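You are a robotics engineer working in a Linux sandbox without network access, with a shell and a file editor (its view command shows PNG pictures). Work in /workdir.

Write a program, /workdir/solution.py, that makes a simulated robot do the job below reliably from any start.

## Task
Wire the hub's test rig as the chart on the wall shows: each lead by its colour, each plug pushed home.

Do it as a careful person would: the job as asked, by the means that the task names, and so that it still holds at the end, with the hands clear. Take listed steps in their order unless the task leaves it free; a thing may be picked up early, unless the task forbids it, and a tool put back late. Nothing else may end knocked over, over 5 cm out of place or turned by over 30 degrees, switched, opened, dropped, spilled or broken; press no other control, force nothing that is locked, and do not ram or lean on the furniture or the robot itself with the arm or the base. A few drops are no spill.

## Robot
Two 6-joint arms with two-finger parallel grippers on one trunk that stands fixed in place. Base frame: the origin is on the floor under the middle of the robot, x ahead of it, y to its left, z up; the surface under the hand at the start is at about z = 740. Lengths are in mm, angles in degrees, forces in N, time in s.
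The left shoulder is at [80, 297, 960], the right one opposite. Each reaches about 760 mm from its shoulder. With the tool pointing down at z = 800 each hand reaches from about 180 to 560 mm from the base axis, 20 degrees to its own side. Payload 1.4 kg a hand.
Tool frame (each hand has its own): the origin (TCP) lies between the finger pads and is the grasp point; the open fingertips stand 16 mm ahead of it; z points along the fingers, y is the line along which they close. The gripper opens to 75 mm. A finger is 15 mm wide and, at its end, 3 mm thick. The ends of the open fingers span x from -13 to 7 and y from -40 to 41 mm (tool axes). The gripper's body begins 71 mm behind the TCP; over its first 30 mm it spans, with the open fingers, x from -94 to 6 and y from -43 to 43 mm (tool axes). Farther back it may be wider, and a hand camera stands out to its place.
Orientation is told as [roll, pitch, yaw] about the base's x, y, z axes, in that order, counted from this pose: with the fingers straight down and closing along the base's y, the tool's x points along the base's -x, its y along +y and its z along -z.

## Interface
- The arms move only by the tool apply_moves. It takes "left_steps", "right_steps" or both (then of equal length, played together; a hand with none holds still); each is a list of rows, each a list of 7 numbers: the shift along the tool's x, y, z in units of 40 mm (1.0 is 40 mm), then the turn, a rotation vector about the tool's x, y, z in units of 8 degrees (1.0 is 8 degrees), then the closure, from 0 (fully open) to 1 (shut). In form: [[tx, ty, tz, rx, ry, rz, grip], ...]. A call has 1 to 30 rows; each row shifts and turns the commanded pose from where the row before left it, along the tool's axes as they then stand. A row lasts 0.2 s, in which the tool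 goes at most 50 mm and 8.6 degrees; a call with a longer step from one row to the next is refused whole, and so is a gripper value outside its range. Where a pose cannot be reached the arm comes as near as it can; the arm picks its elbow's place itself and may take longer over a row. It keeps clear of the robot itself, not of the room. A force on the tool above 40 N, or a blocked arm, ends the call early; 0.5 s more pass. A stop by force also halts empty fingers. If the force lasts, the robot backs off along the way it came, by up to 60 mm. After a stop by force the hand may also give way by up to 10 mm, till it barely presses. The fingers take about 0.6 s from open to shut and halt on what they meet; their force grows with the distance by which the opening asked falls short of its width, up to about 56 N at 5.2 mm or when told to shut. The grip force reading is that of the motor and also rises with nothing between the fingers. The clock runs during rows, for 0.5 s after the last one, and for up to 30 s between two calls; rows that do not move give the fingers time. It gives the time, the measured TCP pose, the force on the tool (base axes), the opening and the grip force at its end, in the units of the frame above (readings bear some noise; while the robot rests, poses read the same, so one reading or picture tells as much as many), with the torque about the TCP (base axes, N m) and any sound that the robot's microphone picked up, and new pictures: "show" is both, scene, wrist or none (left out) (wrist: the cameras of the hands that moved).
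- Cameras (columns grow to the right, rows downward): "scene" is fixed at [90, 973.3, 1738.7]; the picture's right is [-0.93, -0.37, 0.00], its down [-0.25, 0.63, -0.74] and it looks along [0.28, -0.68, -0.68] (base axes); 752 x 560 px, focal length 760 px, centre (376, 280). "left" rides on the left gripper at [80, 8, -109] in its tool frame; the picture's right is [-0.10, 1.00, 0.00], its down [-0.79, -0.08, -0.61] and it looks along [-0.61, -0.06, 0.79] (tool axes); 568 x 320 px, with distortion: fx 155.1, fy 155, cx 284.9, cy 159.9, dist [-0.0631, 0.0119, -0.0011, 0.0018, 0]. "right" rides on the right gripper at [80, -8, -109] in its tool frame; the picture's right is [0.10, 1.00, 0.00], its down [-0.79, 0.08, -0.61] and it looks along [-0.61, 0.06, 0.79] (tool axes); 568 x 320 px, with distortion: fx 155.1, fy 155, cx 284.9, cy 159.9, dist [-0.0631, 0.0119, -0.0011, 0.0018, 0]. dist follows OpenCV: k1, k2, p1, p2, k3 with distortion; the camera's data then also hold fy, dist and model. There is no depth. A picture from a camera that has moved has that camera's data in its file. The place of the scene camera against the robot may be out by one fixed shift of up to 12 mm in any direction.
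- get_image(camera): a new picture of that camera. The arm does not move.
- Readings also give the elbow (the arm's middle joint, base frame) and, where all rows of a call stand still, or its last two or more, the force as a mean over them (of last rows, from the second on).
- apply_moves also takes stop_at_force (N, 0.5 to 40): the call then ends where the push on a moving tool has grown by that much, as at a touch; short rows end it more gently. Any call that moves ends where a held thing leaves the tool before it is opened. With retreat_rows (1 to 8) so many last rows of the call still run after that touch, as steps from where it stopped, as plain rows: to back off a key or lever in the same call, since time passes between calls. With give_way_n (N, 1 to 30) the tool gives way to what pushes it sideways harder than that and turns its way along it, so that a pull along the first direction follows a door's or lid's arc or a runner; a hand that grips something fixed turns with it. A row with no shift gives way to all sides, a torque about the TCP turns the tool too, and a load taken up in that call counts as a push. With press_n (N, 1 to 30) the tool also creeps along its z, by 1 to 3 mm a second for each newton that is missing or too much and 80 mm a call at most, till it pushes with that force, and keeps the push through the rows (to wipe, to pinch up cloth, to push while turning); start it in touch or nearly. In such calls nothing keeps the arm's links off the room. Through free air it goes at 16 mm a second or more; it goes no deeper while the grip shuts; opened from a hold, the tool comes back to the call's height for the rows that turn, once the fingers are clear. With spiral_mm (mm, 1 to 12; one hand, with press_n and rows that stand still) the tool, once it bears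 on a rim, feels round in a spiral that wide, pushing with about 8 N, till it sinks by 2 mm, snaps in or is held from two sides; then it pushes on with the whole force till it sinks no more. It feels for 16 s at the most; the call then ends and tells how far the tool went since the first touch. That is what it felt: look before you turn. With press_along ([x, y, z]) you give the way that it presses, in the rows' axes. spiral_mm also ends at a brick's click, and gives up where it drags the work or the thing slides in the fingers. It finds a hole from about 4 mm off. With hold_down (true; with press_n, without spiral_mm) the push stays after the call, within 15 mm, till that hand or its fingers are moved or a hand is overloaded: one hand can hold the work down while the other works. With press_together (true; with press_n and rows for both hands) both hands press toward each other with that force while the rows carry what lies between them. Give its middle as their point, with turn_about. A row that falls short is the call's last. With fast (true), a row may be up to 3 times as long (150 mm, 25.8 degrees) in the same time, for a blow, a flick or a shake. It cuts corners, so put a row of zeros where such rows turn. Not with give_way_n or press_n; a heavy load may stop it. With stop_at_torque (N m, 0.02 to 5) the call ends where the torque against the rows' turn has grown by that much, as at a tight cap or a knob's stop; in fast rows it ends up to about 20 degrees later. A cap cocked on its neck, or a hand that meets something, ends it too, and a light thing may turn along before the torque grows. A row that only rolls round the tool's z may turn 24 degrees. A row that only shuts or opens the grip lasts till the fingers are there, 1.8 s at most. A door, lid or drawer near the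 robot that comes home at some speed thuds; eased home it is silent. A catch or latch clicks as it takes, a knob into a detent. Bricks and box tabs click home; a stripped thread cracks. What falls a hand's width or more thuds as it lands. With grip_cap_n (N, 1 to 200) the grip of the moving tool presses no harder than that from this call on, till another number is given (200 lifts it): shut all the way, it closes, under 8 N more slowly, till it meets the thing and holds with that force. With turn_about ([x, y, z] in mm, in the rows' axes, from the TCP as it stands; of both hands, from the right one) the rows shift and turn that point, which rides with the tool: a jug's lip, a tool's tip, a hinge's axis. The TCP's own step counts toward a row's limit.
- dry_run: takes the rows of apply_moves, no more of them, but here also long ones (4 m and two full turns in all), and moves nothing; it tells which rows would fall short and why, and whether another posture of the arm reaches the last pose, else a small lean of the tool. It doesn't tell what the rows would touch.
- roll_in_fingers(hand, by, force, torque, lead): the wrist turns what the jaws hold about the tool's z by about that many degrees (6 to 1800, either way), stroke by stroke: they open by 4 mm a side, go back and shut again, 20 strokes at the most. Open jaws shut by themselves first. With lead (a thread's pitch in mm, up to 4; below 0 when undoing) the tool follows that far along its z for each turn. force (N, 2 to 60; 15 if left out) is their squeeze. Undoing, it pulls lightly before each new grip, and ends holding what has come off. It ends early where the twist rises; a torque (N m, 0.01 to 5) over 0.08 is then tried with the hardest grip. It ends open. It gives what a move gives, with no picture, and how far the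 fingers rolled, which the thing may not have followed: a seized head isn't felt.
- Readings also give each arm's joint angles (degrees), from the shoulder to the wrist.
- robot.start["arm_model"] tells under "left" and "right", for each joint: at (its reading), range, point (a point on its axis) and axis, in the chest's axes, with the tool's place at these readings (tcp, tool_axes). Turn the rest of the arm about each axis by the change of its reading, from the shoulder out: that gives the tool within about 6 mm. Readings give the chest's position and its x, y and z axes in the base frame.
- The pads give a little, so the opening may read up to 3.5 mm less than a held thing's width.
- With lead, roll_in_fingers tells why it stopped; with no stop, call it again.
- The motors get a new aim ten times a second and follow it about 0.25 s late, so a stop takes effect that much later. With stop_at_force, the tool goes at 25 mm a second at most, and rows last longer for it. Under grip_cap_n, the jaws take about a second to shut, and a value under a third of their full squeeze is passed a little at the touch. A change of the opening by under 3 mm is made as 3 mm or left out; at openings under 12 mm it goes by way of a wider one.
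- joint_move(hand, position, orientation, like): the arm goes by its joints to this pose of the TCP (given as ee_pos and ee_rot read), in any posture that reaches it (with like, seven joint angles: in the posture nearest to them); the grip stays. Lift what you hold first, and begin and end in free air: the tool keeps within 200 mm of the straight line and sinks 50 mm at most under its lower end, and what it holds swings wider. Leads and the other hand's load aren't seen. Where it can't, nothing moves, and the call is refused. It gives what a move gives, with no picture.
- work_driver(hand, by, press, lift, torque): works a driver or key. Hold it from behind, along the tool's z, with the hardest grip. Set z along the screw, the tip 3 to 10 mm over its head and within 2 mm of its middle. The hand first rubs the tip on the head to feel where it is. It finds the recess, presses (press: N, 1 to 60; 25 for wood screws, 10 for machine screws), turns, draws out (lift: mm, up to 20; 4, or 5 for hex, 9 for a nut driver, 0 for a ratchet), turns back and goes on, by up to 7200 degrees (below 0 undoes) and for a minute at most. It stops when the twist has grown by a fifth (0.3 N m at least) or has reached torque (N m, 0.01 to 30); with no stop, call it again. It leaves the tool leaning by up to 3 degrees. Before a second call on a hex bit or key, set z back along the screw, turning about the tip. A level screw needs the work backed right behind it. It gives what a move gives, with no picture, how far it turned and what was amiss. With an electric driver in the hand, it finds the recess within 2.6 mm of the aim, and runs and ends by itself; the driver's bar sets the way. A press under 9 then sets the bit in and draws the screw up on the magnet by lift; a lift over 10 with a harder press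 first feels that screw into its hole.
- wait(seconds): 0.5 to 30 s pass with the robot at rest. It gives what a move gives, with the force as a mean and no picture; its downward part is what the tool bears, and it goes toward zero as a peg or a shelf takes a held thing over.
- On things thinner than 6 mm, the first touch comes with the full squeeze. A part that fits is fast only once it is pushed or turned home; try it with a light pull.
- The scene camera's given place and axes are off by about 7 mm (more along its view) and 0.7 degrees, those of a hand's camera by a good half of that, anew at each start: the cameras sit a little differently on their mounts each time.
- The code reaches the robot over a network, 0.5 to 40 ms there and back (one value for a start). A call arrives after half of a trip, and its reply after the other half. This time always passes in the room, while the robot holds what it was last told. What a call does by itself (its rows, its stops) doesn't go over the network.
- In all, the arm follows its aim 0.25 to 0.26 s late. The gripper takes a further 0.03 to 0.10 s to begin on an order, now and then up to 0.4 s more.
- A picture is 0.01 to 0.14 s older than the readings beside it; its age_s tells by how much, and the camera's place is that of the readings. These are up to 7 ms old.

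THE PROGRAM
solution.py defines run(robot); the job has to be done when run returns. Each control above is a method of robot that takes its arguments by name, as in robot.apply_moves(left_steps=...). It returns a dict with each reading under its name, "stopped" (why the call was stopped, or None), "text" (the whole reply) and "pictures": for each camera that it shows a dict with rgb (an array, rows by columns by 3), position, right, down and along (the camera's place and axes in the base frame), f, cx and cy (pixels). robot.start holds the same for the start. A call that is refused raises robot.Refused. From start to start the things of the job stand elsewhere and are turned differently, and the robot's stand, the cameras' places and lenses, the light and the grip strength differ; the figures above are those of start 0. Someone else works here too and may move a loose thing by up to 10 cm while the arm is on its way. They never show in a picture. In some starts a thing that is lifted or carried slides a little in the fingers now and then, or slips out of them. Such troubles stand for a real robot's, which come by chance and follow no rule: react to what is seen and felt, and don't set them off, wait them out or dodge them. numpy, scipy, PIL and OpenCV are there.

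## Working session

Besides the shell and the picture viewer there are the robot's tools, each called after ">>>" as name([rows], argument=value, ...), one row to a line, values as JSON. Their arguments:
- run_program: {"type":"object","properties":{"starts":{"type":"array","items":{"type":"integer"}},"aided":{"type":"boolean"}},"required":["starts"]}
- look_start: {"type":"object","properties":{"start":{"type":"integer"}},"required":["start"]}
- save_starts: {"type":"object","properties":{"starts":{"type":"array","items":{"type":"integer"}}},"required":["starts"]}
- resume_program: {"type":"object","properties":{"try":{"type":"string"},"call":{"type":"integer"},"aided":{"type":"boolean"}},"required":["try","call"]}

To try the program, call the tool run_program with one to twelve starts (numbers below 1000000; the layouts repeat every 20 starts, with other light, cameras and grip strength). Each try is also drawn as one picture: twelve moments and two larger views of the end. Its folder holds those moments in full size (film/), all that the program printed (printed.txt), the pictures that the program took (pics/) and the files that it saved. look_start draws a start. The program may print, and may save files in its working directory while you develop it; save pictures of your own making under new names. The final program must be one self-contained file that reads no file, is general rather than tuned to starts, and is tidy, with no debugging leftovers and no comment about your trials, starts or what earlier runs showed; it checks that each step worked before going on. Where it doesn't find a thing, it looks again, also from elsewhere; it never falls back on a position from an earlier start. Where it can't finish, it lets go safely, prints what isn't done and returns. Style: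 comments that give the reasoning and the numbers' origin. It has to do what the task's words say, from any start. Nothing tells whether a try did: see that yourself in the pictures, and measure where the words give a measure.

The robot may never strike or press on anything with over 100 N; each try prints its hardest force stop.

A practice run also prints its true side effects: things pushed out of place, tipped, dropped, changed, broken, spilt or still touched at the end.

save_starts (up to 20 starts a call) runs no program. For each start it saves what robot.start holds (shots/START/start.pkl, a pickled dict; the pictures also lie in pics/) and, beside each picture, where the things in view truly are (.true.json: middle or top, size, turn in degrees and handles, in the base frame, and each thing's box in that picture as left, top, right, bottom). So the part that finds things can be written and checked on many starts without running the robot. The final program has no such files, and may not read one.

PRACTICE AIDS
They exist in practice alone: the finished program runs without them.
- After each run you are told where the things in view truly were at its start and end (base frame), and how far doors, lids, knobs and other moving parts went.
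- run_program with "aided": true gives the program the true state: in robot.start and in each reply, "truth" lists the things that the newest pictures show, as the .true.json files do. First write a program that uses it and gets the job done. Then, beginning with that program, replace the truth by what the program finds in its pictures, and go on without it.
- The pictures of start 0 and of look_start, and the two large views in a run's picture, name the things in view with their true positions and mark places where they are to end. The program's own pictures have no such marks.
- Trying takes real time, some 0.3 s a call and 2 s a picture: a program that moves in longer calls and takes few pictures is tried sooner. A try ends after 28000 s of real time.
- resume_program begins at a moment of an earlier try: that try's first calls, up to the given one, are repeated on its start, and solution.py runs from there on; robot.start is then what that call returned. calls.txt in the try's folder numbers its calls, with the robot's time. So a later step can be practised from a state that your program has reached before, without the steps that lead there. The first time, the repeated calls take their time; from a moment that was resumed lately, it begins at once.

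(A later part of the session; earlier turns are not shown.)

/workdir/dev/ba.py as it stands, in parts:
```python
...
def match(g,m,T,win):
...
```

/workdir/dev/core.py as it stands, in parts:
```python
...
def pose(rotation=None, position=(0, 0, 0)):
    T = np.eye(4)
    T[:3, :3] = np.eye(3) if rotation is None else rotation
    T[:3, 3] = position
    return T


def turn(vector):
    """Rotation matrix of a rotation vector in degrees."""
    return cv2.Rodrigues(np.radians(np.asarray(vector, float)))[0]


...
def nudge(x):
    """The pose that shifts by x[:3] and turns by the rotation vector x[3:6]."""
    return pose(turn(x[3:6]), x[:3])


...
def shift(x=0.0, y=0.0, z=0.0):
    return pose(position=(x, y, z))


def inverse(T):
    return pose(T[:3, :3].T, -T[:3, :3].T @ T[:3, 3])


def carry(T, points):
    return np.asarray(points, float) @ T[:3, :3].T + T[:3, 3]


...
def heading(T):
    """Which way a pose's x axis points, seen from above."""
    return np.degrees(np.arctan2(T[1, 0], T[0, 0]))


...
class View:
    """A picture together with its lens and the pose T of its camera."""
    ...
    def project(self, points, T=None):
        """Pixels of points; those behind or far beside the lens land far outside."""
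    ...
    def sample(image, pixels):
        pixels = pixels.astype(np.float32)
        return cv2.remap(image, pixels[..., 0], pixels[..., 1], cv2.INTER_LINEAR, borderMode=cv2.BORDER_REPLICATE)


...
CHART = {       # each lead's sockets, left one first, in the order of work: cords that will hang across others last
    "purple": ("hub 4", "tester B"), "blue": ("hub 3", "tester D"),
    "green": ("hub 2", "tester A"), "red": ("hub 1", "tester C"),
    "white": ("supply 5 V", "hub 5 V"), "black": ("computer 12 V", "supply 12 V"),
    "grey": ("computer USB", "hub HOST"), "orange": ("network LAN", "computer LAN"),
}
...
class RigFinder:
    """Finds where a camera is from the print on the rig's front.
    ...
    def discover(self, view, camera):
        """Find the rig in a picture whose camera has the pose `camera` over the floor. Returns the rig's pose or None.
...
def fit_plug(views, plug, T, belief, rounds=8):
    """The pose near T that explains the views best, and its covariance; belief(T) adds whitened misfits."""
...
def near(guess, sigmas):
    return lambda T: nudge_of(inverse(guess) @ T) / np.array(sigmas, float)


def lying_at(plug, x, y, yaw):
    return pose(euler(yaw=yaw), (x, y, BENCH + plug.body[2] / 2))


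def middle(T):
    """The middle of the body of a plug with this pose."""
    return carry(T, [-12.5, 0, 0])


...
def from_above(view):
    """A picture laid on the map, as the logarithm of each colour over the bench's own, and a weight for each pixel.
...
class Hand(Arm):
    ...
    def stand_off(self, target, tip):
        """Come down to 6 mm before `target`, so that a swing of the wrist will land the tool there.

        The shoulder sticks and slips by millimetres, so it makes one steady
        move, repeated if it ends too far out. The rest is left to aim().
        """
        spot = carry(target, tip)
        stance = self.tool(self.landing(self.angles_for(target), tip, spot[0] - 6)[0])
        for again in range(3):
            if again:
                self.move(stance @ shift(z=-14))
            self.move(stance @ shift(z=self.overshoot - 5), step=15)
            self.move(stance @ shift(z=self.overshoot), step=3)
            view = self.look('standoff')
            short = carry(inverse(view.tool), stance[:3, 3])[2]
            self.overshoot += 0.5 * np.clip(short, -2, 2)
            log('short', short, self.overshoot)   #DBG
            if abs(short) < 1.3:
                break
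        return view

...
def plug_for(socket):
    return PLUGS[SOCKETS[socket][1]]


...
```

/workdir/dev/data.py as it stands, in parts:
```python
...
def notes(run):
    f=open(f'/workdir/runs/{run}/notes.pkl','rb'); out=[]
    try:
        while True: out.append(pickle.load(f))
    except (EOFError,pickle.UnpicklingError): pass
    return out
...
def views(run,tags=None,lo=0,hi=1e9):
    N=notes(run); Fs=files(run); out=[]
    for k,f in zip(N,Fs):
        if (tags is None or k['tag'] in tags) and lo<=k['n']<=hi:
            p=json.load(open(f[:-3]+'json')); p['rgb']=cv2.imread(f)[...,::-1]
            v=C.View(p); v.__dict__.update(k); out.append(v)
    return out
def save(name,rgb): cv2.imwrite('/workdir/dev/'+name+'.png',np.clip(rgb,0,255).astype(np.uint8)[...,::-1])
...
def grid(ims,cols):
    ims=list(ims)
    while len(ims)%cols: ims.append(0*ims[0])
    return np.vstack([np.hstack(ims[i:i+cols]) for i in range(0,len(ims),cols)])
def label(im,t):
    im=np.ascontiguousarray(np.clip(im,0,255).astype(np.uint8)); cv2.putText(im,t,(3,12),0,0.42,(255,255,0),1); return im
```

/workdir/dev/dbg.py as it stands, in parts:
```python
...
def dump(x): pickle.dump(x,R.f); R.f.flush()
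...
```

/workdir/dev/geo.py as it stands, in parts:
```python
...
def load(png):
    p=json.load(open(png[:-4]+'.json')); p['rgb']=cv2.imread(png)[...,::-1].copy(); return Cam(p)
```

```bash
cd /workdir/dev; cat > pitch.py <<'E'
from data import *
import re,time,pickle
KC={n:c for c,ss in C.CHART.items() for n in ss}
def tilted(T0,plug,p):
    T=T0@C.nudge([-12.5,0,0,0,p,0])@C.shift(12.5)
    low=min(C.carry(T,f.reshape(-1,3))[:,2].min() for f,_ in plug.parts)
    return C.shift(z=C.BENCH-low)@T
out=[]
for s in sys.argv[2:]:
    run=f'{sys.argv[1]}_start{s}'; V=views(run,['hover','above'])
    for l in open(f'/workdir/runs/{run}/out.txt'):
        m=re.match(r'(\d+) SIGHT (.*?) \(\(\[(.*?)\]',l)
        if not m: continue
        n=int(m[1]); col=KC[m[2]]; x,y,h=map(float,m[3].split()); vs=[v for v in V if n-3<=v.n<=n+4]
        if len(vs)<3 or vs[-1].tag!='above': continue
        plug=C.plug_for(m[2]); T0=C.lying_at(plug,x,y,h)
        tr=[t for t in vs[1].truth or [] if col in t['name'] and 'plug' in t['name']]
        if not tr: continue
        P=C.carry(vs[1].rig,C.middle(T0)); t=min(tr,key=lambda t:np.linalg.norm(np.array(t['centre'])[:2]-P[:2]))
        if np.linalg.norm(np.array(t['centre'])[:2]-P[:2])>20: continue
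        res=[]
        for p in (0,17,-17):
            S=tilted(T0,plug,p)
            T,d,ps=C.fit_plug(vs,plug,S,C.near(S,(6,6,3,0.3 if plug.round else 10,10,8)),12)
            r=np.mean([np.linalg.slogdet(p.scatter)[1] for p in ps])
            res.append((r,np.degrees(np.arcsin(-T[2,0])),C.middle(T)[2]-C.middle(T0)[2]))
        out.append((s,n,col,90-t['tilt'],t['centre'][2],vs[-1].fixed,res))
pickle.dump(out,open('/tmp/pitch.pkl','wb'))
for s,n,col,p,z,f,res in out:
    b=min(res,key=lambda r:r[0]+0.1*(r is not res[0]))
    if abs(p)>3 or abs(b[1])>5: print(s,n,col,'true',p,z,f,'| best %.0f |'%b[1],np.round([(r[0]-res[0][0],r[1],r[2]) for r in res],1).tolist())
f=np.array([res[0][1] for s,n,col,p,z,f,res in out if abs(p)<2]); print(len(f),np.percentile(f,[2,10,50,90,98]))
E
time python pitch.py 018 0 1 3 4 5 6 7 9 11 13 16
```

```text
0 589 orange true 13 749.0 True | best 9 | [[0.0, 8.5, -4.3], [0.0, 15.6, -4.1], [0.3, -0.5, -3.1]]
0 604 orange true -4 752.0 True | best -7 | [[0.0, -6.9, 5.0], [0.3, 19.6, 3.2], [-0.4, -7.2, 5.1]]
0 614 orange true -8 752.0 True | best -8 | [[0.0, 9.2, 2.0], [-0.1, 9.6, 2.3], [-0.6, -7.6, 4.8]]
0 624 orange true -1 749.0 True | best 10 | [[0.0, 7.1, 1.3], [-0.2, 10.3, 0.5], [0.3, -3.2, 2.2]]
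1 573 orange true 0 746.0 True | best 9 | [[0.0, 8.6, -4.5], [-0.1, 11.5, -4.8], [0.1, -2.1, -3.2]]
1 583 orange true 0 746.0 True | best 6 | [[0.0, -0.6, -2.1], [-0.3, 5.8, -3.4], [-0.1, -1.8, -1.7]]
3 386 black true 0 745.0 True | best -5 | [[0.0, -5.9, -1.8], [-0.2, -5.1, -1.7], [0.0, -6.6, -1.6]]
3 625 black true 18 749.0 False | best 9 | [[0.0, 9.4, 0.2], [0.8, 10.1, 4.1], [0.1, 6.2, 3.1]]
4 530 grey true 0 743.0 True | best 11 | [[0.0, -7.8, -1.8], [-0.3, 11.1, 3.3], [0.4, -16.7, 5.0]]
4 556 grey true 0 743.0 True | best 16 | [[0.0, 1.0, 0.8], [-0.2, 16.1, 2.9], [0.3, -11.1, 6.6]]
4 576 grey true 0 743.0 True | best -14 | [[0.0, -14.5, 3.5], [0.4, 15.1, 7.0], [0.2, -27.4, 8.6]]
4 606 grey true 18 748.0 True | best 5 | [[0.0, 4.8, -0.2], [0.0, 11.0, 0.5], [0.0, -4.2, 4.2]]
5 362 black true 0 745.0 True | best -9 | [[0.0, -9.2, -1.7], [0.3, -6.5, -1.4], [0.3, -10.6, -0.8]]
5 453 grey true 0 743.0 True | best -6 | [[0.0, -5.5, -1.8], [0.2, 8.3, 1.8], [-0.1, -8.8, 2.1]]
5 476 grey true 0 744.0 True | best -7 | [[0.0, -7.0, 0.0], [0.3, 7.5, 2.0], [0.3, -21.1, 0.8]]
5 494 grey true 0 744.0 True | best -22 | [[0.0, -8.4, 0.6], [0.3, 10.1, 3.5], [-0.4, -22.1, 2.2]]
5 504 grey true 0 744.0 True | best -6 | [[0.0, -5.6, 0.2], [0.2, 7.5, 4.2], [0.1, -11.0, 1.6]]
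6 432 grey true 5 745.0 True | best 4 | [[0.0, 4.1, -0.3], [-0.0, 4.2, -0.3], [0.0, 3.0, 0.3]]
7 528 grey true 8 745.0 True | best -1 | [[0.0, -0.7, -0.2], [0.5, 28.1, 2.7], [0.6, -2.0, 7.1]]
9 686 grey true 0 744.0 False | best -17 | [[0.0, -6.2, 1.2], [-0.0, -4.4, 3.2], [-0.7, -17.2, 5.1]]
9 788 orange true 5 750.0 True | best 5 | [[0.0, -1.6, 2.6], [-0.4, 5.1, 2.9], [0.1, -12.2, 1.0]]
9 798 orange true 4 750.0 True | best 9 | [[0.0, -10.6, -2.2], [-0.1, 8.7, -0.5], [-0.0, -15.7, -1.5]]
11 382 black true -5 746.0 True | best -6 | [[0.0, -6.3, 0.1], [-0.1, -4.6, 0.2], [0.1, -8.8, 0.1]]
11 413 black true 5 746.0 True | best 7 | [[0.0, 6.5, -0.9], [0.0, 7.0, -0.9], [0.0, 3.7, -0.2]]
11 426 black true 15 748.0 False | best 6 | [[0.0, 6.0, 0.9], [0.1, 9.3, 1.7], [0.1, 4.0, 2.0]]
11 439 black true 15 748.0 True | best 9 | [[0.0, 9.1, 1.9], [0.3, 10.4, 2.0], [0.4, 8.7, 2.3]]
11 506 black true 18 749.0 False | best 12 | [[0.0, 7.2, 1.8], [-0.5, 12.0, 3.1], [0.4, 3.6, 2.1]]
11 551 black true 18 749.0 True | best 16 | [[0.0, 10.3, 2.4], [-0.3, 15.9, 3.0], [0.1, 6.4, 2.5]]
11 626 black true 18 749.0 True | best 17 | [[0.0, 7.2, 2.2], [-0.4, 16.7, 2.9], [0.0, 6.8, 2.2]]
13 780 orange true 8 747.0 True | best 5 | [[0.0, 5.4, 2.5], [-0.1, 6.5, 2.7], [0.2, 3.7, 3.5]]
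13 790 orange true 9 748.0 True | best 8 | [[0.0, 7.8, 1.8], [-0.1, 8.5, 1.7], [0.0, 7.4, 1.9]]
13 800 orange true 10 749.0 True | best 10 | [[0.0, 9.6, 3.4], [0.1, 9.7, 3.3], [0.2, 8.2, 3.9]]
16 524 grey true 0 744.0 True | best -7 | [[0.0, -7.4, -0.1], [0.1, 14.4, 9.3], [0.1, -7.8, 3.4]]
16 658 grey true 4 745.0 True | best 2 | [[0.0, 0.6, 0.9], [-0.1, 2.0, 0.7], [0.0, -1.1, 1.5]]
16 680 grey true 4 745.0 True | best -0 | [[0.0, -0.2, 1.0], [-0.1, 0.6, 1.1], [-0.1, 2.5, 5.9]]
116 [-8.22 -4.72 -2.48  0.95  3.85]
real	2m40.953s
user	2m36.137s
sys	0m1.838s
```

```bash
cd /workdir/dev; cat > inh.py <<'E'
from data import *
import re
KC={n.replace(' ','_'):c for c,ss in C.CHART.items() for n in ss}
rows={}
for s in sys.argv[2:]:
    run=f'{sys.argv[1]}_start{s}'; N=notes(run); L=open(f'/workdir/runs/{run}/out.txt').read().split('\n')
    for i,l in enumerate(L):
        m=re.match(r'(\d+) TRY (\S+) (\S+) (\S+)',l)
        if not m: continue
        n=int(m[1]); col=KC[m[2]]
        k=next((k for k in N if k['n']>n and k['tag']=='standoff' and k['n']<n+8),None)
        if k is None: continue
        tr=[t for t in k['truth'] or [] if col in t['name'] and 'plug' in t['name']]
        if not tr: continue
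        P=C.carry(k['rig']@k['tool'],[0,0,12]); t=min(tr,key=lambda t:np.linalg.norm(np.array(t['centre'])-P))
        seq=''; slid=None
        for x in L[i+1:]:
            w=x.split()
            if len(w)<2: break
            if w[1]=='slid': slid=[float(a) for a in re.findall(r'-?\d+\.\d*',x)]
            seq+={'touch':'t','probe':'p','push':'P'}.get(w[1],'')
            if w[1] in('DONE','FAILED'): seq+=w[1][0].lower(); break
        rows.setdefault(m[2],[]).append(f"{s}:y{(t['yaw']+180)%180-90-C.heading(k['tool']@C.pose(C.turn([0,180,0]))):.0f}/p{90-t.get('tilt',0)}"+(f"({slid[4]:.0f})" if slid else '')+seq)
for k,v in rows.items(): print(k,' '.join(v))
E
python inh.py 018 0 1 2 3 4 5 6 7 9 11 13 16
```

```text
tester_A 0:y-1/p2(-1)tptpPd 1:y-0/p2(-6)ttpPd 2:y1/p3(-4)tttttpttf 2:y1/p2(2)ttpPd 3:y-0/p1(2)tptpPd 4:y-0/p2(1)tpPd 5:y-1/p2(-5)tpPd 6:y-1/p1(-1)tptptpPd 6:y-0/p2(1)ttpPd 7:y-1/p2(1)tptpPd 9:y2/p3(-7)tttttttf 9:y-0/p6(-4)tf 9:y-1/p8(-3)tttpPf 11:y-0/p2(0)tpPd 13:y2/p2(-1)tttttttf 13:y-0/p6(1)ttpPd 16:y1/p2(0)ttpPd
hub_2 0:y2/p1(1)tpPd 1:y0/p2(-2)tpPd 2:y-0/p-1(-0)tf 2:y1/p1(1)tttf 3:y-1/p5(1)ttpPd 4:y-0/p0(-3)tpPd 5:y-0/p0(-3)tpPd 6:y-0/p1(1)tpPd 7:y-0/p3(-0)tf 9:y-1/p1(-0)tf 9:y-0/p2(-1)tpPd 11:y-1/p2(-2)tpPd 13:y-1/p1(-0)tpPd 16:y0/p1(-2)tpPd
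supply_5_V 0:y-0/p1(-4)ttpPd 1:y-0/p2(-3)tpPd 3:y1/p2(-4)tpPd 4:y2/p1(-1)ttpPd 5:y1/p2(-4)tpPd 6:y2/p1(-0)tpPd 7:y-1/p1(-6)tpPd 9:y0/p1(-2)tpPd 11:y1/p2(-1)tpPd 13:y1/p1(-1)tpPd 16:y0/p1(-3)tpPd
hub_5_V 0:y-1/p2(1)tpPd 1:y0/p2(2)tpPd 3:y0/p2(-0)tpPd 4:y0/p1(1)tpPd 5:y-0/p1(-2)tpPd 6:y2/p1(1)tpPd 7:y-1/p1(2)tpPd 9:y0/p1(0)tpPd 11:y0/p2(1)tpPd 13:y0/p2(1)tpPd 16:y-1/p1(1)tpPd
supply_12_V 0:y0/p2(-0)tpPd 1:y1/p1(-2)tpPd 2:y1/p2(-1)tpPd 3:y1/p2(-1)tpPd 4:y0/p1(-1)tpPd 5:y3/p3(-7)ttpPd 6:y0/p1(-1)tpPd 7:y1/p1(-3)tpPd 9:y1/p1(-2)tpPd 11:y1/p-3(-6)tpPd 13:y-0/p2(-1)tpPd 16:y1/p2(-1)tpPd
computer_12_V 0:y1/p2(-1)tpPd 1:y1/p3(1)tpPd 2:y2/p4(1)tpPd 3:y1/p2(1)tpPd 4:y1/p2(-1)tpPd 5:y1/p2(2)tpPd 6:y2/p2(0)tpPd 7:y0/p1(-1)tpPd 9:y0/p2(1)tpPd 11:y8/p19(3)tpttptptptpPPf 11:y10/p18(-5)ttptpPPf 11:y11/p19(-3)tptptptptptptpf 11:y11/p17(-4)ttptpPPf 13:y1/p2(-1)tpPd 16:y1/p1(-1)tpPd
computer_USB 0:y-1/p1(-3)tpPd 1:y0/p2(-3)tttttttf 3:y0/p2(-4)tpPd 4:y0/p2(-4)ttpPd 6:y0/p2(-3)tpPd 9:y1/p2(-2)tpPd 16:y1/p1(-3)ttpPd
network_LAN 1:y-1/p1(1)ttpPd 2:y0/p1(-3)tpPd 3:y-3/p2(-2)tttttpPd 4:y-0/p2(-1)tpPd 6:y-0/p2(-0)tpPd 9:y0/p2(-2)tf 13:y-0/p2(0)tpPd 16:y0/p5(3)tpPd
computer_LAN 1:y-0/p2(-2)tf 1:y0/p0(-2)tpPd 3:y-1/p3(-5)tpPd 4:y-1/p2(-0)tpPd 6:y-1/p2(-1)tptpPd 16:y-0/p1(-2)tpPd
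hub_HOST 5:y-0/p2(3)tpPd 6:y-0/p5(4)ttf 6:y-1/p2(3)tpPd 11:y-1/p1(0)tttpPd 13:y1/p2(-3)ttptttptptf 16:y-1/p6(7)tpPd
```

```bash
cd /workdir; f(){ awk -v k="$2" '$2=="TRY"&&$3==k{c++} c==1{print; if($2=="DONE"||$2=="FAILED")exit}' runs/018_start$1/out.txt | sed 's/  */ /g' | awk '$2=="miss"{printf " m%s %s %s",$3,$4,$5; next} $2=="short"{printf " short%s",$3; next} {print ""; printf "%s",substr($0,1,100)}'; echo; }; f 2 tester_A; f 13 tester_A; f 1 computer_USB; f 3 network_LAN; f 9 tester_A
```

```text
149 TRY tester_A narrow 0.14 short0.45
153 slid [-0.31 0.16 2.94 -0.03 -4.06 0.2 ] 3.28 m[-5.02 -3.14]  m[-4.92 0.13]  m[-3.3 0.15]  m[-1.43 0.1 ] short0.23 m[-1.76 0.08]  m[-1.9 0.18]  m[-1.83 0.39]  m[-1.24 0.79] 
165 touch [-3.14 2.31 -1.81] rot [0.38 4.56 0.05] F [-2.2 1.3 1.9] 11.00  m[-3.23 2.24]  m[-2.05 1.27]  m[-1.29 0.26]  m[-0.6 0.06] 
172 touch [-3.1 2.26 0.44] rot [ 0.39 5.43 -0.19] F [-3.6 0. 1.6] 11.00  m[-3.55 -0.01]  m[-2.71 0.09]  m[-1.19 -0.13]  m[-1.09 0.02]  short0.54 m[-1.45 0.1 ] m[-1. 0.02]  m[-0.86 0.53]  m[-0.76 0.45] 
186 touch [-3.24 1.75 -1.4 ] rot [ 0.12 3.77 -0.05] F [-5.9 1.4 1.1] 11.00  m[-2.66 1.86]  m[-1.45 1.44]  m[-1.2 0.25]  m[-0.99 0.21] 
194 touch [-3.11 1.81 0.62] rot [ 0.01 4.64 -0.2 ] F [-3. 1.5 1.6] 11.00  m[-3.11 -0.49]  m[-1.98 -0.32]  m[-1.15 -0.38]  m[-0.8 -0.34] 
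202 touch [-3.05 1.39 0.33] rot [-0.16 4.5 -0.54] F [-3.1 0.6 0.7] 11.00 
204 probe [-3.13 1.56 0.03] rot [-0.11 4.42 -0.56] F [2. 0.1 0.4] 11.00  m[-2.72 0.43]  m[-2.31 0.18]  m[-1.31 0.22]  m[-0.76 0.12] 
212 touch [-3.13 1.92 -0.25] rot [-0.18 4.34 -0.51] F [-1.7 1.2 0.8] 11.00  m[-3.26 0.67]  m[-2.05 0.59]  m[-1.3 0.69]  m[-1.16 0.73]  short-1.15 m[-1.72 2.08]  m[-0.86 0.93]  m[-1.27 -0.38]  m[-0.96 -0.43] 
226 touch [-3.07 1.93 0.17] rot [ 0.1 5.06 -0.09] F [-3.4 0. 2.3] 11.00 
228 FAILED tester A 11.00

137 TRY tester_A narrow 0.07 short0.57
141 slid [ 0.08 -0.18 1.28 -0.01 -1.3 0.61] 1.39 m[-10.4 -0.6]  m[-8.68 -0.24]  m[-5.84 -0.6 ] m[-2.96 -0.02]  short-0.04 m[-5.05 0.39]  m[-4.37 0.8 ] m[-2.87 0.45]  m[-1.82 0.6 ]
153 touch [-3.58 2.85 -2.08] rot [-0.08 0.12 -0.19] F [-4.1 -0.4 1.9] 11.00  m[-4.02 2.56]  m[-4.87 0.81]  m[-3.07 -0.44]  m[-1.89 -0.85]  short0.18 m[-4.19 0.12]  m[-3.16 0.84]  m[-2.17 0.27]  m[-1.26 0.24] 
167 touch [-3.49 2.76 0.07] rot [ 0.26 -0.2 -0.25] F [-2.3 0.6 2.4] 11.00  m[-3.49 0.3 ] m[-2.24 0.28]  m[-1.96 0.28]  m[-2.23 0.04]  short0.03 m[-3.95 0.46]  m[-3.11 0.56]  m[-1.57 0.36]  m[-1.23 0.08] 
181 touch [-3.71 2.17 -0.24] rot [-0.23 -0.21 -0.29] F [-4.8 -1.4 1.6] 11.00  m[-3.14 1.02]  m[-2.95 0.95]  m[-1.47 -0.15]  m[-0.99 -0.03] 
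189 touch [-3.51 3.02 1.57] rot [-0.56 0.34 -0.38] F [-1.7 0.2 1.3] 11.00  m[-4.32 -1.12]  m[-1.39 -0.57]  m[-2.13 -0.77]  m[-1.06 0.24]  short0.57 m[-5.54 -0.53]  m[-2.6 -0.33]  m[-1.43 -0.42]  m[-0.48 -0.33] 
202 touch [-3.59 2.19 -0.25] rot [-0.21 -0.69 -0.44] F [-4.9 0. 1.9] 11.00  m[-3.68 0.59]  m[-2.89 0.54]  m[-2.62 -0.13]  m[-2.03 -0.11]  short0.99 m[-4.31 -0.62]  m[-3.38 1.32]  m[-2.4 -0.11]  m[-0.95 -0.32] 
216 touch [-3.78 2.12 -0.21] rot [-0.21 0.2 -0.39] F [-2.2 0.7 0.5] 11.00  m[-2.8 0.64]  m[-3.19 0.53]  m[-3.57 0.49]  m[-0.79 0.35] 
224 touch [-3.85 2.16 -0.23] rot [-0.73 -0.14 -0.78] F [-4.3 -0.7 0.8] 11.00 
226 FAILED tester A 11.00

386 TRY computer_USB wide 0.14 short1.04
390 slid [-0.46 -0.35 -0.99 0.01 -2.53 0.19] -0.65 m[ 6.22 -0.63] m[5.04 0.22]  m[2.82 0.83]  m[1.33 0.4 ] short-0.63 m[3.45 1.33]  m[2.49 0.72]  m[2.13 1.16]  m[ 1.64 -0.51]
402 touch [-1.72 -2.92 -0.06] rot [ 0.1 1.09 -0.19] F [-4.4 -0.1 1.3] 14.70  m[3.49 0.39]  m[3.05 0.32]  m[1.69 0.68]  m[1.43 0.62]  short0.17 m[3.37 0.02]  m[ 3.13 -0.01] m[2. 0.33]  m[1.37 0.28] 
416 touch [-1.69 -3.55 -1.05] rot [-0.61 0.1 -0.33] F [-3.2 -0.3 1.8] 14.70  m[3.85 1.05]  m[3.43 0.77]  m[2.38 0.03]  m[ 2.23 -0.26] short0.79 m[ 3.23 -0.26] m[ 2.76 -0.2 m[2.14 0.06]  m[1.72 0.41] 
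430 touch [-1.71 -3.25 -1.24] rot [-0.57 0.22 -0.27] F [-2.2 0.3 1.8] 14.70  m[3.83 1.05]  m[1.39 0.59]  m[0.71 0.53]  m[0.59 0.49] 
437 touch [-1.71 -4.45 -0.12] rot [-0.56 0.49 -0.19] F [ 1.3 -1.9 0.3] 14.70  m[4.99 0.04]  m[ 4.76 -0.14] m[2.9 0.26]  m[ 2.16 -0.23] short0.45 m[ 3.9 -0.03] m[2.59 0.61]  m[2.4 0.61]  m[1.46 0.62] 
451 touch [-1.61 -1.53 -2.07] rot [0.03 0.24 0.3 ] F [ 0.1 -0.6 1.6] 14.70  m[2.08 1.88]  m[1.2 0.67]  m[1.15 0.42]  m[0.61 0.66] 
459 touch [-1.76 -3.07 -0.53] rot [-0.09 0.96 0.21] F [-3.8 -0.4 0.5] 14.70  m[3.35 0.76]  m[2.95 0.6 ] m[2.1 0.94]  m[1.48 0.26]  short-0.52 m[3.44 0.92]  m[3.19 0.36]  m[2.47 0.39]  m[1.46 0.84] 
473 touch [-1.57 -1.5 0.03] rot [0.2 0.62 0.03] F [-2.7 -0.8 3.7] 14.70 
475 FAILED computer USB 14.70

486 TRY network_LAN network 0.07 short-0.03
490 slid [ 0.19 0.05 1.61 0.12 -1.9 0.31] 1.96 m[17.71 -0.97]  m[16.67 1.02]  m[12.39 -0.46]  m[ 9.61 -0.44] short-1.67 short-0.38 m[14.92 0.07]  m[14.74 -0.37]  m[12.39 0.13]  m[10.09 0.31] 
504 touch [ -3.65 -11.47 -1.82] rot [-1.58 1.04 0.43] F [-2.6 -3.2 1.1] 12.80  m[14.34 2.21]  m[12.93 0.08]  m[11.05 -0.07]  m[9.15 0.12]  short0.64 m[15.41 -1.51]  m[14.16 -0.09]  m[10.67 0.28]  m[ 9.01 -0.23]
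518 touch [ -3.35 -11.94 -0.51] rot [-1.93 -0.04 -0.04] F [-3.5 -3.1 2.5] 12.80  m[14.19 0.25]  m[12.36 0.47]  m[10.58 0.08]  m[ 7.99 -0.33] short0.32 m[14.67 -0.96]  m[14.14 -0.58]  m[11.25 0.29]  m[8.55 0.16] 
532 touch [ -3.54 -11.06 -0.21] rot [-1.8 0.33 0.27] F [-2.5 -3.7 2.6] 12.80  m[13.79 0.19]  m[12.24 0.08]  m[10.86 -0.02]  m[ 8.56 -0.15] short-1.07 m[10.13 1.03]  m[ 9.59 -0.06] m[0.7 0.1]  m[-0.53 0.02] 
545 touch [-3.35 2.76 0.34] rot [0.59 1.06 0.71] F [-2.9 -1.5 1.3] 12.80  m[-1.74 -0.17]  m[1.48 0.05]  m[ 0.55 -0.08] m[0.25 0.01] 
552 touch [-1.71 -0.6 0.72] rot [-0.61 0.55 -0.06] F [-2.1 -1.6 -1. ] 12.80 
554 probe [-0.11 0.05 0.59] rot [-0.56 -0.32 0.01] F [ 5.1 1.3 -2.3] 12.80 
556 push [ 9.6 -0.03 0.59] rot [-0.72 -1.66 -0.15] F [-2.5 -1. -2. ] 12.80 snap
556 DONE network LAN 14 552.50

140 TRY tester_A narrow 0.07 short0.48
144 slid [-0.69 -0.13 3.84 -0. -6.74 0.39] 4.40 m[-14.57 -4.79]  short-1.31 short0.18 m[-12.76 0.6 ] m[-11.75 0.66]  m[-6.67 0.77]  m[-3. 0.93] 
154 touch [-3.05 5.79 -2.68] rot [-0.16 6.33 -0.67] F [-4.7 2.5 1. ] 11.20  m[-6.74 3.05]  m[-6.07 1.76]  m[-3.9 0.9]  m[-2.61 0.07]  short-0.23 m[-6.38 1.26]  m[-5.41 1.02]  m[-4.83 1.09]  m[-3.49 0.81] 
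168 touch [-3.01 6.72 -0.14] rot [-0.08 6.65 -0.29] F [-3.2 1.6 0.9] 11.20  m[-7.99 0.62]  m[-5.75 0.8 ] m[-4.27 0.79]  m[-2.93 0.45]  short0.16 m[-6.2 0.67]  m[-5.06 1.08]  m[-3.88 0.76]  m[-2.86 0.8 ]
182 touch [-3.04 6.74 -1.38] rot [ 0.06 6.3 -0.21] F [-4.9 1. 1.8] 11.20  m[-7.69 1.76]  m[-4.95 1.94]  m[-3.19 0.09]  m[-2.52 0.1 ] short-0.92 m[-6.63 1.95]  m[-5.12 1.73]  m[-4.11 0.51]  m[-3.05 -0.09] 
196 touch [-2.97 6.97 -0.03] rot [-0.39 6.52 -0.31] F [-3.4 1.2 1.9] 11.20  m[-8. 0.6]  m[-5.21 0.25]  m[-2.62 0.16]  m[-2.39 0.1 ] short-0.22 m[-6.8 1.1]  m[-5.42 2.34]  m[-4.14 0.71]  m[-2.88 0.42] 
210 touch [-2.97 6.89 -0.85] rot [-0.29 6.68 -0.53] F [-4.1 1.5 2.1] 11.20  m[-7.89 1.08]  m[-5.29 0.31]  m[-3.48 -0.15]  m[-3.12 -0.32]  short-1.39 short-0.46 m[-5.99 1.52]  m[-5.16 1.62]  m[-4.14 0.27]  m[-3.4 0.23] 
226 touch [-2.97 7.02 -0.29] rot [ 0.12 6.92 -0.19] F [-6.1 -0.3 1.1] 11.20  m[-7.84 0.55]  m[-4.95 1.06]  m[-2.98 -0.04]  m[-2.31 -0.45]  short-0.44 m[-6.34 1.48]  m[-5.08 0.87]  m[-4.03 1.05]  m[-2.82 0.02] 
240 touch [-2.95 6.83 0.21] rot [-0.21 6.74 -0.26] F [-3.7 1.7 1.8] 11.20 
242 FAILED tester A 11.20
```

```bash
cd /workdir/dev; python - <<'E'
from data import *
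for s in (1,3,4,6,16,13,9):
    N=notes(f'018_start{s}'); last={}
    for k in N:
        for t in k['truth'] or []:
            last[t['name']]=(t,k['rig'],k['n'])
    print('==',s,N[-1]['rig'][:3,3])
    for n,(t,rig,k) in last.items():
        if 'lead' in n and any(c in n for c in('orange','white','black')): print(k,n,C.carry(C.inverse(rig),t['centre']).round(),{a:b for a,b in t.items() if a not in('name','centre')})
print([n for n in last]); print([t for n,(t,_,_) in last.items() if 'bench' in n or 'table' in n])
E
```

```text
== 1 [541.02 283.07 779.91]
759 black test lead [ -94. -132.   -8.] {'corners': [[398.0, 160.0, 754.0], [398.0, 127.0, 759.0], [506.0, 93.0, 787.0], [507.0, 191.0, 788.0]], 'top_z': 788.0}
759 orange test lead [-103.  -23.  -15.] {'corners': [[385.0, 248.0, 746.0], [507.0, 227.0, 787.0], [507.0, 287.0, 788.0], [387.0, 280.0, 747.0]], 'top_z': 788.0}
759 white test lead [-100. -258.  -18.] {'corners': [[386.0, 10.0, 743.0], [507.0, -14.0, 788.0], [507.0, 53.0, 788.0], [389.0, 45.0, 745.0]], 'top_z': 788.0}
== 3 [538.64 337.25 784.41]
816 black test lead [-42. -74. -11.] {'corners': [[495.0, 337.0, 789.0], [499.0, 149.0, 786.0], [506.0, 145.0, 787.0], [506.0, 340.0, 784.0]], 'top_z': 789.0}
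816 orange test lead [-98. -39. -25.] {'corners': [[386.0, 310.0, 745.0], [390.0, 278.0, 742.0], [506.0, 275.0, 786.0], [507.0, 336.0, 787.0]], 'top_z': 787.0}
816 white test lead [-100. -269.  -19.] {'corners': [[383.0, 82.0, 744.0], [384.0, 50.0, 745.0], [507.0, 37.0, 788.0], [507.0, 101.0, 785.0]], 'top_z': 788.0}
== 4 [544.82 337.83 783.73]
800 black test lead [ -87. -173.    0.] {'corners': [[462.0, 216.0, 779.0], [433.0, 116.0, 770.0], [506.0, 141.0, 786.0], [505.0, 241.0, 789.0]], 'top_z': 813.0}
800 orange test lead [-107.  -37.  -19.] {'corners': [[387.0, 311.0, 743.0], [386.0, 280.0, 748.0], [507.0, 277.0, 787.0], [507.0, 337.0, 787.0]], 'top_z': 787.0}
800 white test lead [ -99. -241.  -21.] {'corners': [[396.0, 108.0, 745.0], [507.0, 35.0, 787.0], [507.0, 101.0, 787.0], [415.0, 144.0, 745.0]], 'top_z': 787.0}
== 6 [530.6  279.94 784.08]
826 black test lead [ -80. -138.    7.] {'corners': [[428.0, 191.0, 779.0], [419.0, 116.0, 791.0], [506.0, 89.0, 788.0], [507.0, 191.0, 787.0]], 'top_z': 826.0}
826 orange test lead [-88. -45. -16.] {'corners': [[391.0, 235.0, 750.0], [410.0, 199.0, 758.0], [507.0, 227.0, 788.0], [507.0, 287.0, 788.0]], 'top_z': 788.0}
826 white test lead [ -91. -260.  -16.] {'corners': [[383.0, 35.0, 748.0], [382.0, 2.0, 752.0], [507.0, -13.0, 788.0], [507.0, 53.0, 789.0]], 'top_z': 789.0}
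== 16 [547.99 238.49 784.18]
779 black test lead [ -77. -126.   30.] {'corners': [[439.0, 144.0, 831.0], [491.0, 47.0, 789.0], [507.0, 42.0, 788.0], [507.0, 141.0, 787.0]], 'top_z': 863.0}
779 orange test lead [-111.  -32.  -17.] {'corners': [[384.0, 221.0, 748.0], [387.0, 189.0, 750.0], [507.0, 177.0, 788.0], [507.0, 237.0, 788.0]], 'top_z': 788.0}
779 white test lead [-111. -273.  -18.] {'corners': [[383.0, -20.0, 749.0], [382.0, -53.0, 749.0], [507.0, -66.0, 787.0], [507.0, 0.0, 787.0]], 'top_z': 787.0}
== 13 [535.04 335.5  782.94]
823 black test lead [ -93. -135.  -14.] {'corners': [[386.0, 211.0, 754.0], [386.0, 208.0, 767.0], [507.0, 142.0, 787.0], [507.0, 241.0, 787.0]], 'top_z': 787.0}
823 orange test lead [-122.  -60.  -23.] {'corners': [[374.0, 232.0, 750.0], [442.0, 200.0, 753.0], [507.0, 337.0, 787.0], [388.0, 305.0, 755.0]], 'top_z': 787.0}
823 white test lead [ -85. -291.   -6.] {'corners': [[415.0, 20.0, 795.0], [416.0, -6.0, 785.0], [507.0, 36.0, 787.0], [507.0, 100.0, 786.0]], 'top_z': 796.0}
== 9 [544.92 286.31 783.45]
821 black test lead [ -81. -101.  -21.] {'corners': [[432.0, 228.0, 750.0], [502.0, 94.0, 787.0], [507.0, 93.0, 787.0], [448.0, 255.0, 743.0]], 'top_z': 787.0}
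821 orange test lead [-145.  -71.  -40.] {'corners': [[342.0, 199.0, 742.0], [353.0, 177.0, 747.0], [465.0, 245.0, 750.0], [458.0, 256.0, 747.0]], 'top_z': 750.0}
821 white test lead [-107. -266.  -18.] {'corners': [[384.0, 35.0, 745.0], [384.0, 3.0, 744.0], [507.0, -14.0, 788.0], [507.0, 52.0, 787.0]], 'top_z': 788.0}
['black test lead', 'black round plug', 'orange test lead', 'orange network plug', 'grey test lead', 'grey wide plug', 'grey narrow plug', 'white test lead', 'white round plug', 'green test lead', 'green wide plug', 'green narrow plug', 'red test lead', 'red wide plug']
[]
```

```bash
cd /workdir/dev; python - <<'E'
from data import *
import core
core.MAP_Y=np.arange(130.0,-800,-1); core.MAP_X=np.arange(-4.0,-360,-1)
ims=[]
for s in (0,2,11,16):
    V=views(f'018_start{s}',['scan','survey'],0,36)
    X,Y=np.meshgrid(core.MAP_X,core.MAP_Y,indexing='ij'); tot=0;W=0
    for v in V:
        _,w=C.from_above(v); px=v.project(np.stack([X,Y,np.full_like(X,C.BENCH)],-1))
        tot=tot+v.sample(v.rgb,px)*w[...,None]*150/np.percentile(v.grey,70); W=W+w
    im=tot/(W[...,None]+1e-9); im[:,130]=(255,0,255); im[:,130+641]=(255,0,255)
    ims.append(label(cv2.resize(im,None,fx=.8,fy=.8),f'{s} {V[0].rig[:3,3].round()}'))
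save('a',grid(ims,2))
E
```

```text
(no output)
```

View /workdir/dev/a.png

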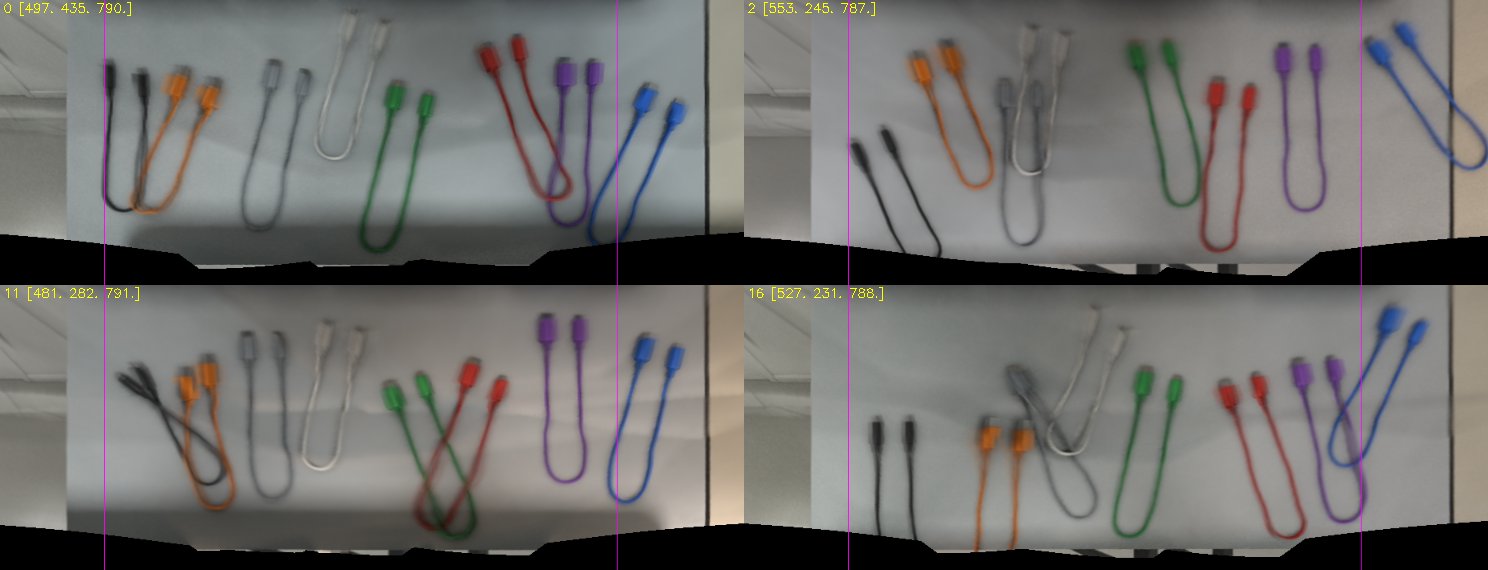

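```bash
cd /workdir/dev; python story.py 018 13 5 9 7 | cut -c1-150
```

```text
== 13
38 hub4 (-48,-566,-12) R g14.9 tpP! DONE@58
60 tB (-57,-608,-36) R g11.3 tpP! DONE@81
82 hub3 (-134,-638,8) R g14.9 tpP! DONE@104
102 tD (-138,-673,-77) R g11.3 tp tpP! DONE@136
131 tA (-43,-398,26) R g11.0 t t t t t t t FAIL(g11.0) aside
251 hub2 (-61,-363,36) R g14.9 tpP! DONE@260
287 tA (-79,-531,-20) R g11.3 t tpP! DONE@299
318 hub1 (-41,-467,7) R HIGH
328 hub1 (-41,-467,7) R[-45/25] c1.3 g1.2
338 hub1 (-41,-465,6) R c1.5 HIGH
348 hub1 (-42,-464,6) R[-62/25] c1.6 g0.0
358 tC (-46,-505,-5) R g11.0 t FAIL(g11.0) aside
399 tC (-47,-612,-27) R c0.6 g11.3 tpP! DONE@408
430 hub1 (-17,-447,15) R[-45/25] c2.0 HIGH
441 supply5V (-133,-297,-2) L g8.4 tpP! DONE@451
463 hub5V (-136,-355,-74) L g8.6 tpP! DONE@475
485 supply12V (-144,-30,35) L g8.6 tpP! DONE@502
516 pc12V (-181,-15,80) L g8.6 tpP! DONE@533
543 hubHOST (-122,-228,-25) L g11.3 t tp t t tp tp t FAIL(g11.0) aside
639 pcUSB (-59,-154,-6) L c2.4 HIGH
650 pcUSB (-55,-153,-4) L[-45/25] c1.9 g2.4 aside
683 hubHOST (-97,-320,-43) L HIGH
725 pcUSB (-104,-319,-46) L g11.3
735 hubHOST (-104,-320,-46) L[-45/25] c1.3 HIGH
747 pcUSB (-106,-318,-46) L[-45/25] c1.3 g0.0
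757 networkLAN (-70,-88,12) L c1.0 g12.7 tpP! DONE@777
780 pcLAN (-65,-113,24) L c0.9 HIGH
790 pcLAN (-64,-117,21) L[-45/25] c1.8 HIGH
800 pcLAN (-65,-121,18) L c1.8 HIGH CAP | 823 GONE tester A
== 5
38 hub4 (-64,-568,-16) R g14.8 tpP! DONE@58
60 tB (-75,-610,-42) R g11.2 tp tp tpP! DONE@95
98 hub3 (-68,-641,-4) R g14.8 tpP! DONE@119
121 tD (-80,-672,-62) R g11.2 tpP! DONE@145
144 tA (-79,-425,23) R g11.2 tpP! DONE@176
176 hub2 (-90,-382,43) R g14.8 tpP! DONE@201
211 hub1 (-32,-478,-4) R HIGH
221 hub1 (-32,-477,-3) R[-45/25] c1.3 g0.5
233 hub1 (-37,-475,-4) L[-62/25] c1.6 g0.3
244 hub1 (-36,-476,1) R c2.1 g14.8 t FAIL(g14.8) aside | 311 NOTFOUND red
315 supply5V (-98,-288,-1) L g8.3 tpP! DONE@352
337 hub5V (-96,-344,-58) L g8.3 tpP! DONE@378
362 supply12V (-178,-70,17) L g8.6 t tpP! DONE@410
398 pc12V (-197,-33,97) L g8.3 tpP! DONE@440
423 pcUSB (-43,-211,-27) L HIGH
453 hubHOST (-51,-250,-25) L g11.2 tpP! DONE@498
476 pcUSB (-30,-202,13) L[-45/25] c1.3 g0.3
494 pcUSB (-30,-200,14) L[-62/25] c1.6 g0.0
504 pcUSB (-29,-202,15) L HIGH
522 pcUSB (-15,-216,-173) NOGRASP
526 networkLAN (-53,-101,136) NOGRASP | 543 GONE hub 4 | 543 GONE hub 2 | 549 AGAIN hub 3 False 25.00 | 557 AGAIN tester D False 0.00PP | 568 AGAIN hu
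583 hub4 (-26,-453,-34) R[-45/25] c2.5 g0.0
595 hub4 (-22,-440,-15) R[-62/25] c2.3 HIGH
605 hub4 (-22,-452,-18) R[-62/25] c3.9 HIGH
615 hub4 (-21,-458,-19) R g14.8 t tpP! DONE@674
654 hub2 (-20,-385,162) NOGRASP
676 tC (-35,-519,-7) R g11.2 t tpP! DONE@739
708 hub1 (-82,-409,91) L[-13/25r] c1.6 HIGH
718 hub1 (-84,-408,93) L[-45/25r] c2.5 HIGH
728 hub1 (-82,-409,88) L[-62/25r] c3.1 HIGH
738 hub1 (-85,-408,95) L[-13/25r] c3.1 HIGH | 780 NOTFOUND red CAP | 797 GONE tester A
== 9
38 hub4 (-95,-542,12) R g14.9 tpP! DONE@57
61 tB (-86,-588,-40) R g11.2 tpP! DONE@82
85 hub3 (-136,-629,15) R g14.9 tpP! DONE@105
107 tD (-134,-665,-73) R g11.2 t tpP! DONE@134
134 tA (-53,-424,-20) R g11.2 t t t t t t t FAIL(g11.2) aside
249 tA (-73,-534,-12) R g11.2 t FAIL(g11.2) aside
285 hub2 (-43,-388,25) R g14.9 t FAIL(g14.9) aside
312 hub2 (-82,-389,8) R g14.9 tpP! DONE@322
345 tA (-72,-544,-33) R g11.2 t t tp <389  the held thing left t>P FAIL(g0.0) | 422 NOTFOUND green
437 hub1 (-72,-469,2) R g14.9 t tpP! DONE@440
474 tC (-79,-505,0) R HIGH
484 tC (-77,-505,0) R[-45/25] c1.5 g0.0
494 tC (-81,-510,-4) R c1.7 g11.2 t FAIL(g11.2) aside
523 tC (-33,-629,-35) R g11.2 tpP! DONE@511
546 supply5V (-109,-292,14) L g8.4 tpP! DONE@542
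573 hub5V (-103,-353,-58) L g8.7 tpP! DONE@567
596 supply12V (-83,-36,36) L g8.4 tpP! DONE@592
620 pc12V (-113,-8,70) L g8.7 tpP! DONE@617
643 hubHOST (-81,-241,5) R HIGH
686 pcUSB (-86,-238,-109) L[-45/25r] c1.9 HIGH
699 pcUSB (-73,-210,-3) L g14.9 tpP! DONE@706
752 hubHOST (-1,-654,-179) NOGRASP
757 networkLAN (-95,-126,-23) L c1.2 g13.3 t FAIL(g12.7) aside
788 pcLAN (-44,-31,18) L c2.3 HIGH
798 pcLAN (-41,-33,17) L[-45/25] c2.4 HIGH CAP | 821 GONE hub 3
== 7
38 hub4 (-138,-554,20) R g14.8 tpP! DONE@58
60 tB (-96,-614,-37) R g11.2 tpP! DONE@81
83 hub3 (-107,-671,-59) R g14.9 tpP! DONE@106
109 tD (-157,-655,-81) R g11.2 tpP! DONE@135
132 tA (-107,-403,-6) R g11.2 tp tpP! DONE@165
161 hub2 (-101,-358,48) R g14.8 <175  the held thing left t> t FAIL(g0.0)
185 hub2 (-10,-377,27) R[-45/25] c1.3 g0.0
195 hub2 (-11,-375,30) R[-62/25] c1.6 g0.0
205 hub2 (-10,-377,29) R[-45/25] c2.8 g0.7 | 244 NOTFOUND green
249 hub1 (-30,-472,-23) R[-45/25] c2.0 g0.0
271 hub1 (-31,-474,-26) R[-62/25] c1.9 HIGH
281 hub1 (-31,-474,-25) R[-62/25] c3.2 HIGH
291 hub1 (-31,-474,-26) R[-45/25] c3.6 HIGH
301 hub1 (-30,-474,-25) R[-62/25] c4.7 g0.0
311 hub1 (-30,-473,-26) R[-45/25] c5.1 HIGH
321 hub1 (-30,-473,-25) R[-62/25] c6.1 HIGH
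331 supply5V (-112,-289,-29) R g8.6 tpP! DONE@353
355 hub5V (-109,-363,-60) R g8.3 tpP! DONE@377
378 supply12V (-145,-32,28) L g8.3 tp <399  the force on the tool>P! DONE@407
411 pc12V (-188,-33,94) L[-13/25r] c1.0 g8.6 aside
424 pc12V (-104,-63,52) L g8.4 tpP! DONE@456
456 hubHOST (-148,-228,-159) R[-13/25r] c1.2 HIGH
467 pcUSB (-91,-218,24) L HIGH
483 pcUSB (-195,-286,-144) L[-45/25r] c1.4 g2.6 aside
497 pcUSB (-62,-198,66) L c0.5 g0.0
510 pcUSB (-39,-180,57) L[-45/40] c1.6 g0.0
528 hubHOST (-77,-164,89) R HIGH
540 pcUSB (-69,-216,62) L[-62/25] c1.9 HIGH
550 networkLAN (-154,-158,167) L[-13/25r] c1.0 g2.5
590 pcLAN (-84,-168,-6) L c0.6 HIGH | 630 NOTFOUND orangeP <656  the force on the tool>P | 658 AGAIN supply 5 V False 8.60PP | 668 AGAIN hub 5 V False
704 hub1 (-30,-473,-25) R[-62/25] c1.6 g0.0
730 tC (-45,-510,-23) R g11.2 t tp tpP! DONE@819 CAP | 787 GONE tester A
```

```bash
cd /workdir/dev; python - <<'E'
from data import *
import pickle
ims=[]
for s in range(20):
    st=pickle.load(open(f'/workdir/shots/{s}/start.pkl','rb')); v=C.View(st['pictures']['scene'])
    F=C.RigFinder() if s==0 else F
    rig=F.discover(v,v.told)
    X,Y=np.meshgrid(np.arange(-4,-335,-1.6),np.arange(46,-752,-1.6),indexing='ij')
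    if rig is None: continue
    im=v.sample(v.rgb,v.project(np.stack([X,Y,np.full_like(X,C.BENCH+3)],-1)))
    if s in (8,10,12,14,15,17,18,19): ims.append(label(cv2.resize(im*150/np.median(im),None,fx=1.5,fy=1.5,interpolation=cv2.INTER_CUBIC),f'{s} {rig[:2,3].round()}'))
save('a',grid(ims,2))
E
```

```text
(no output)
```

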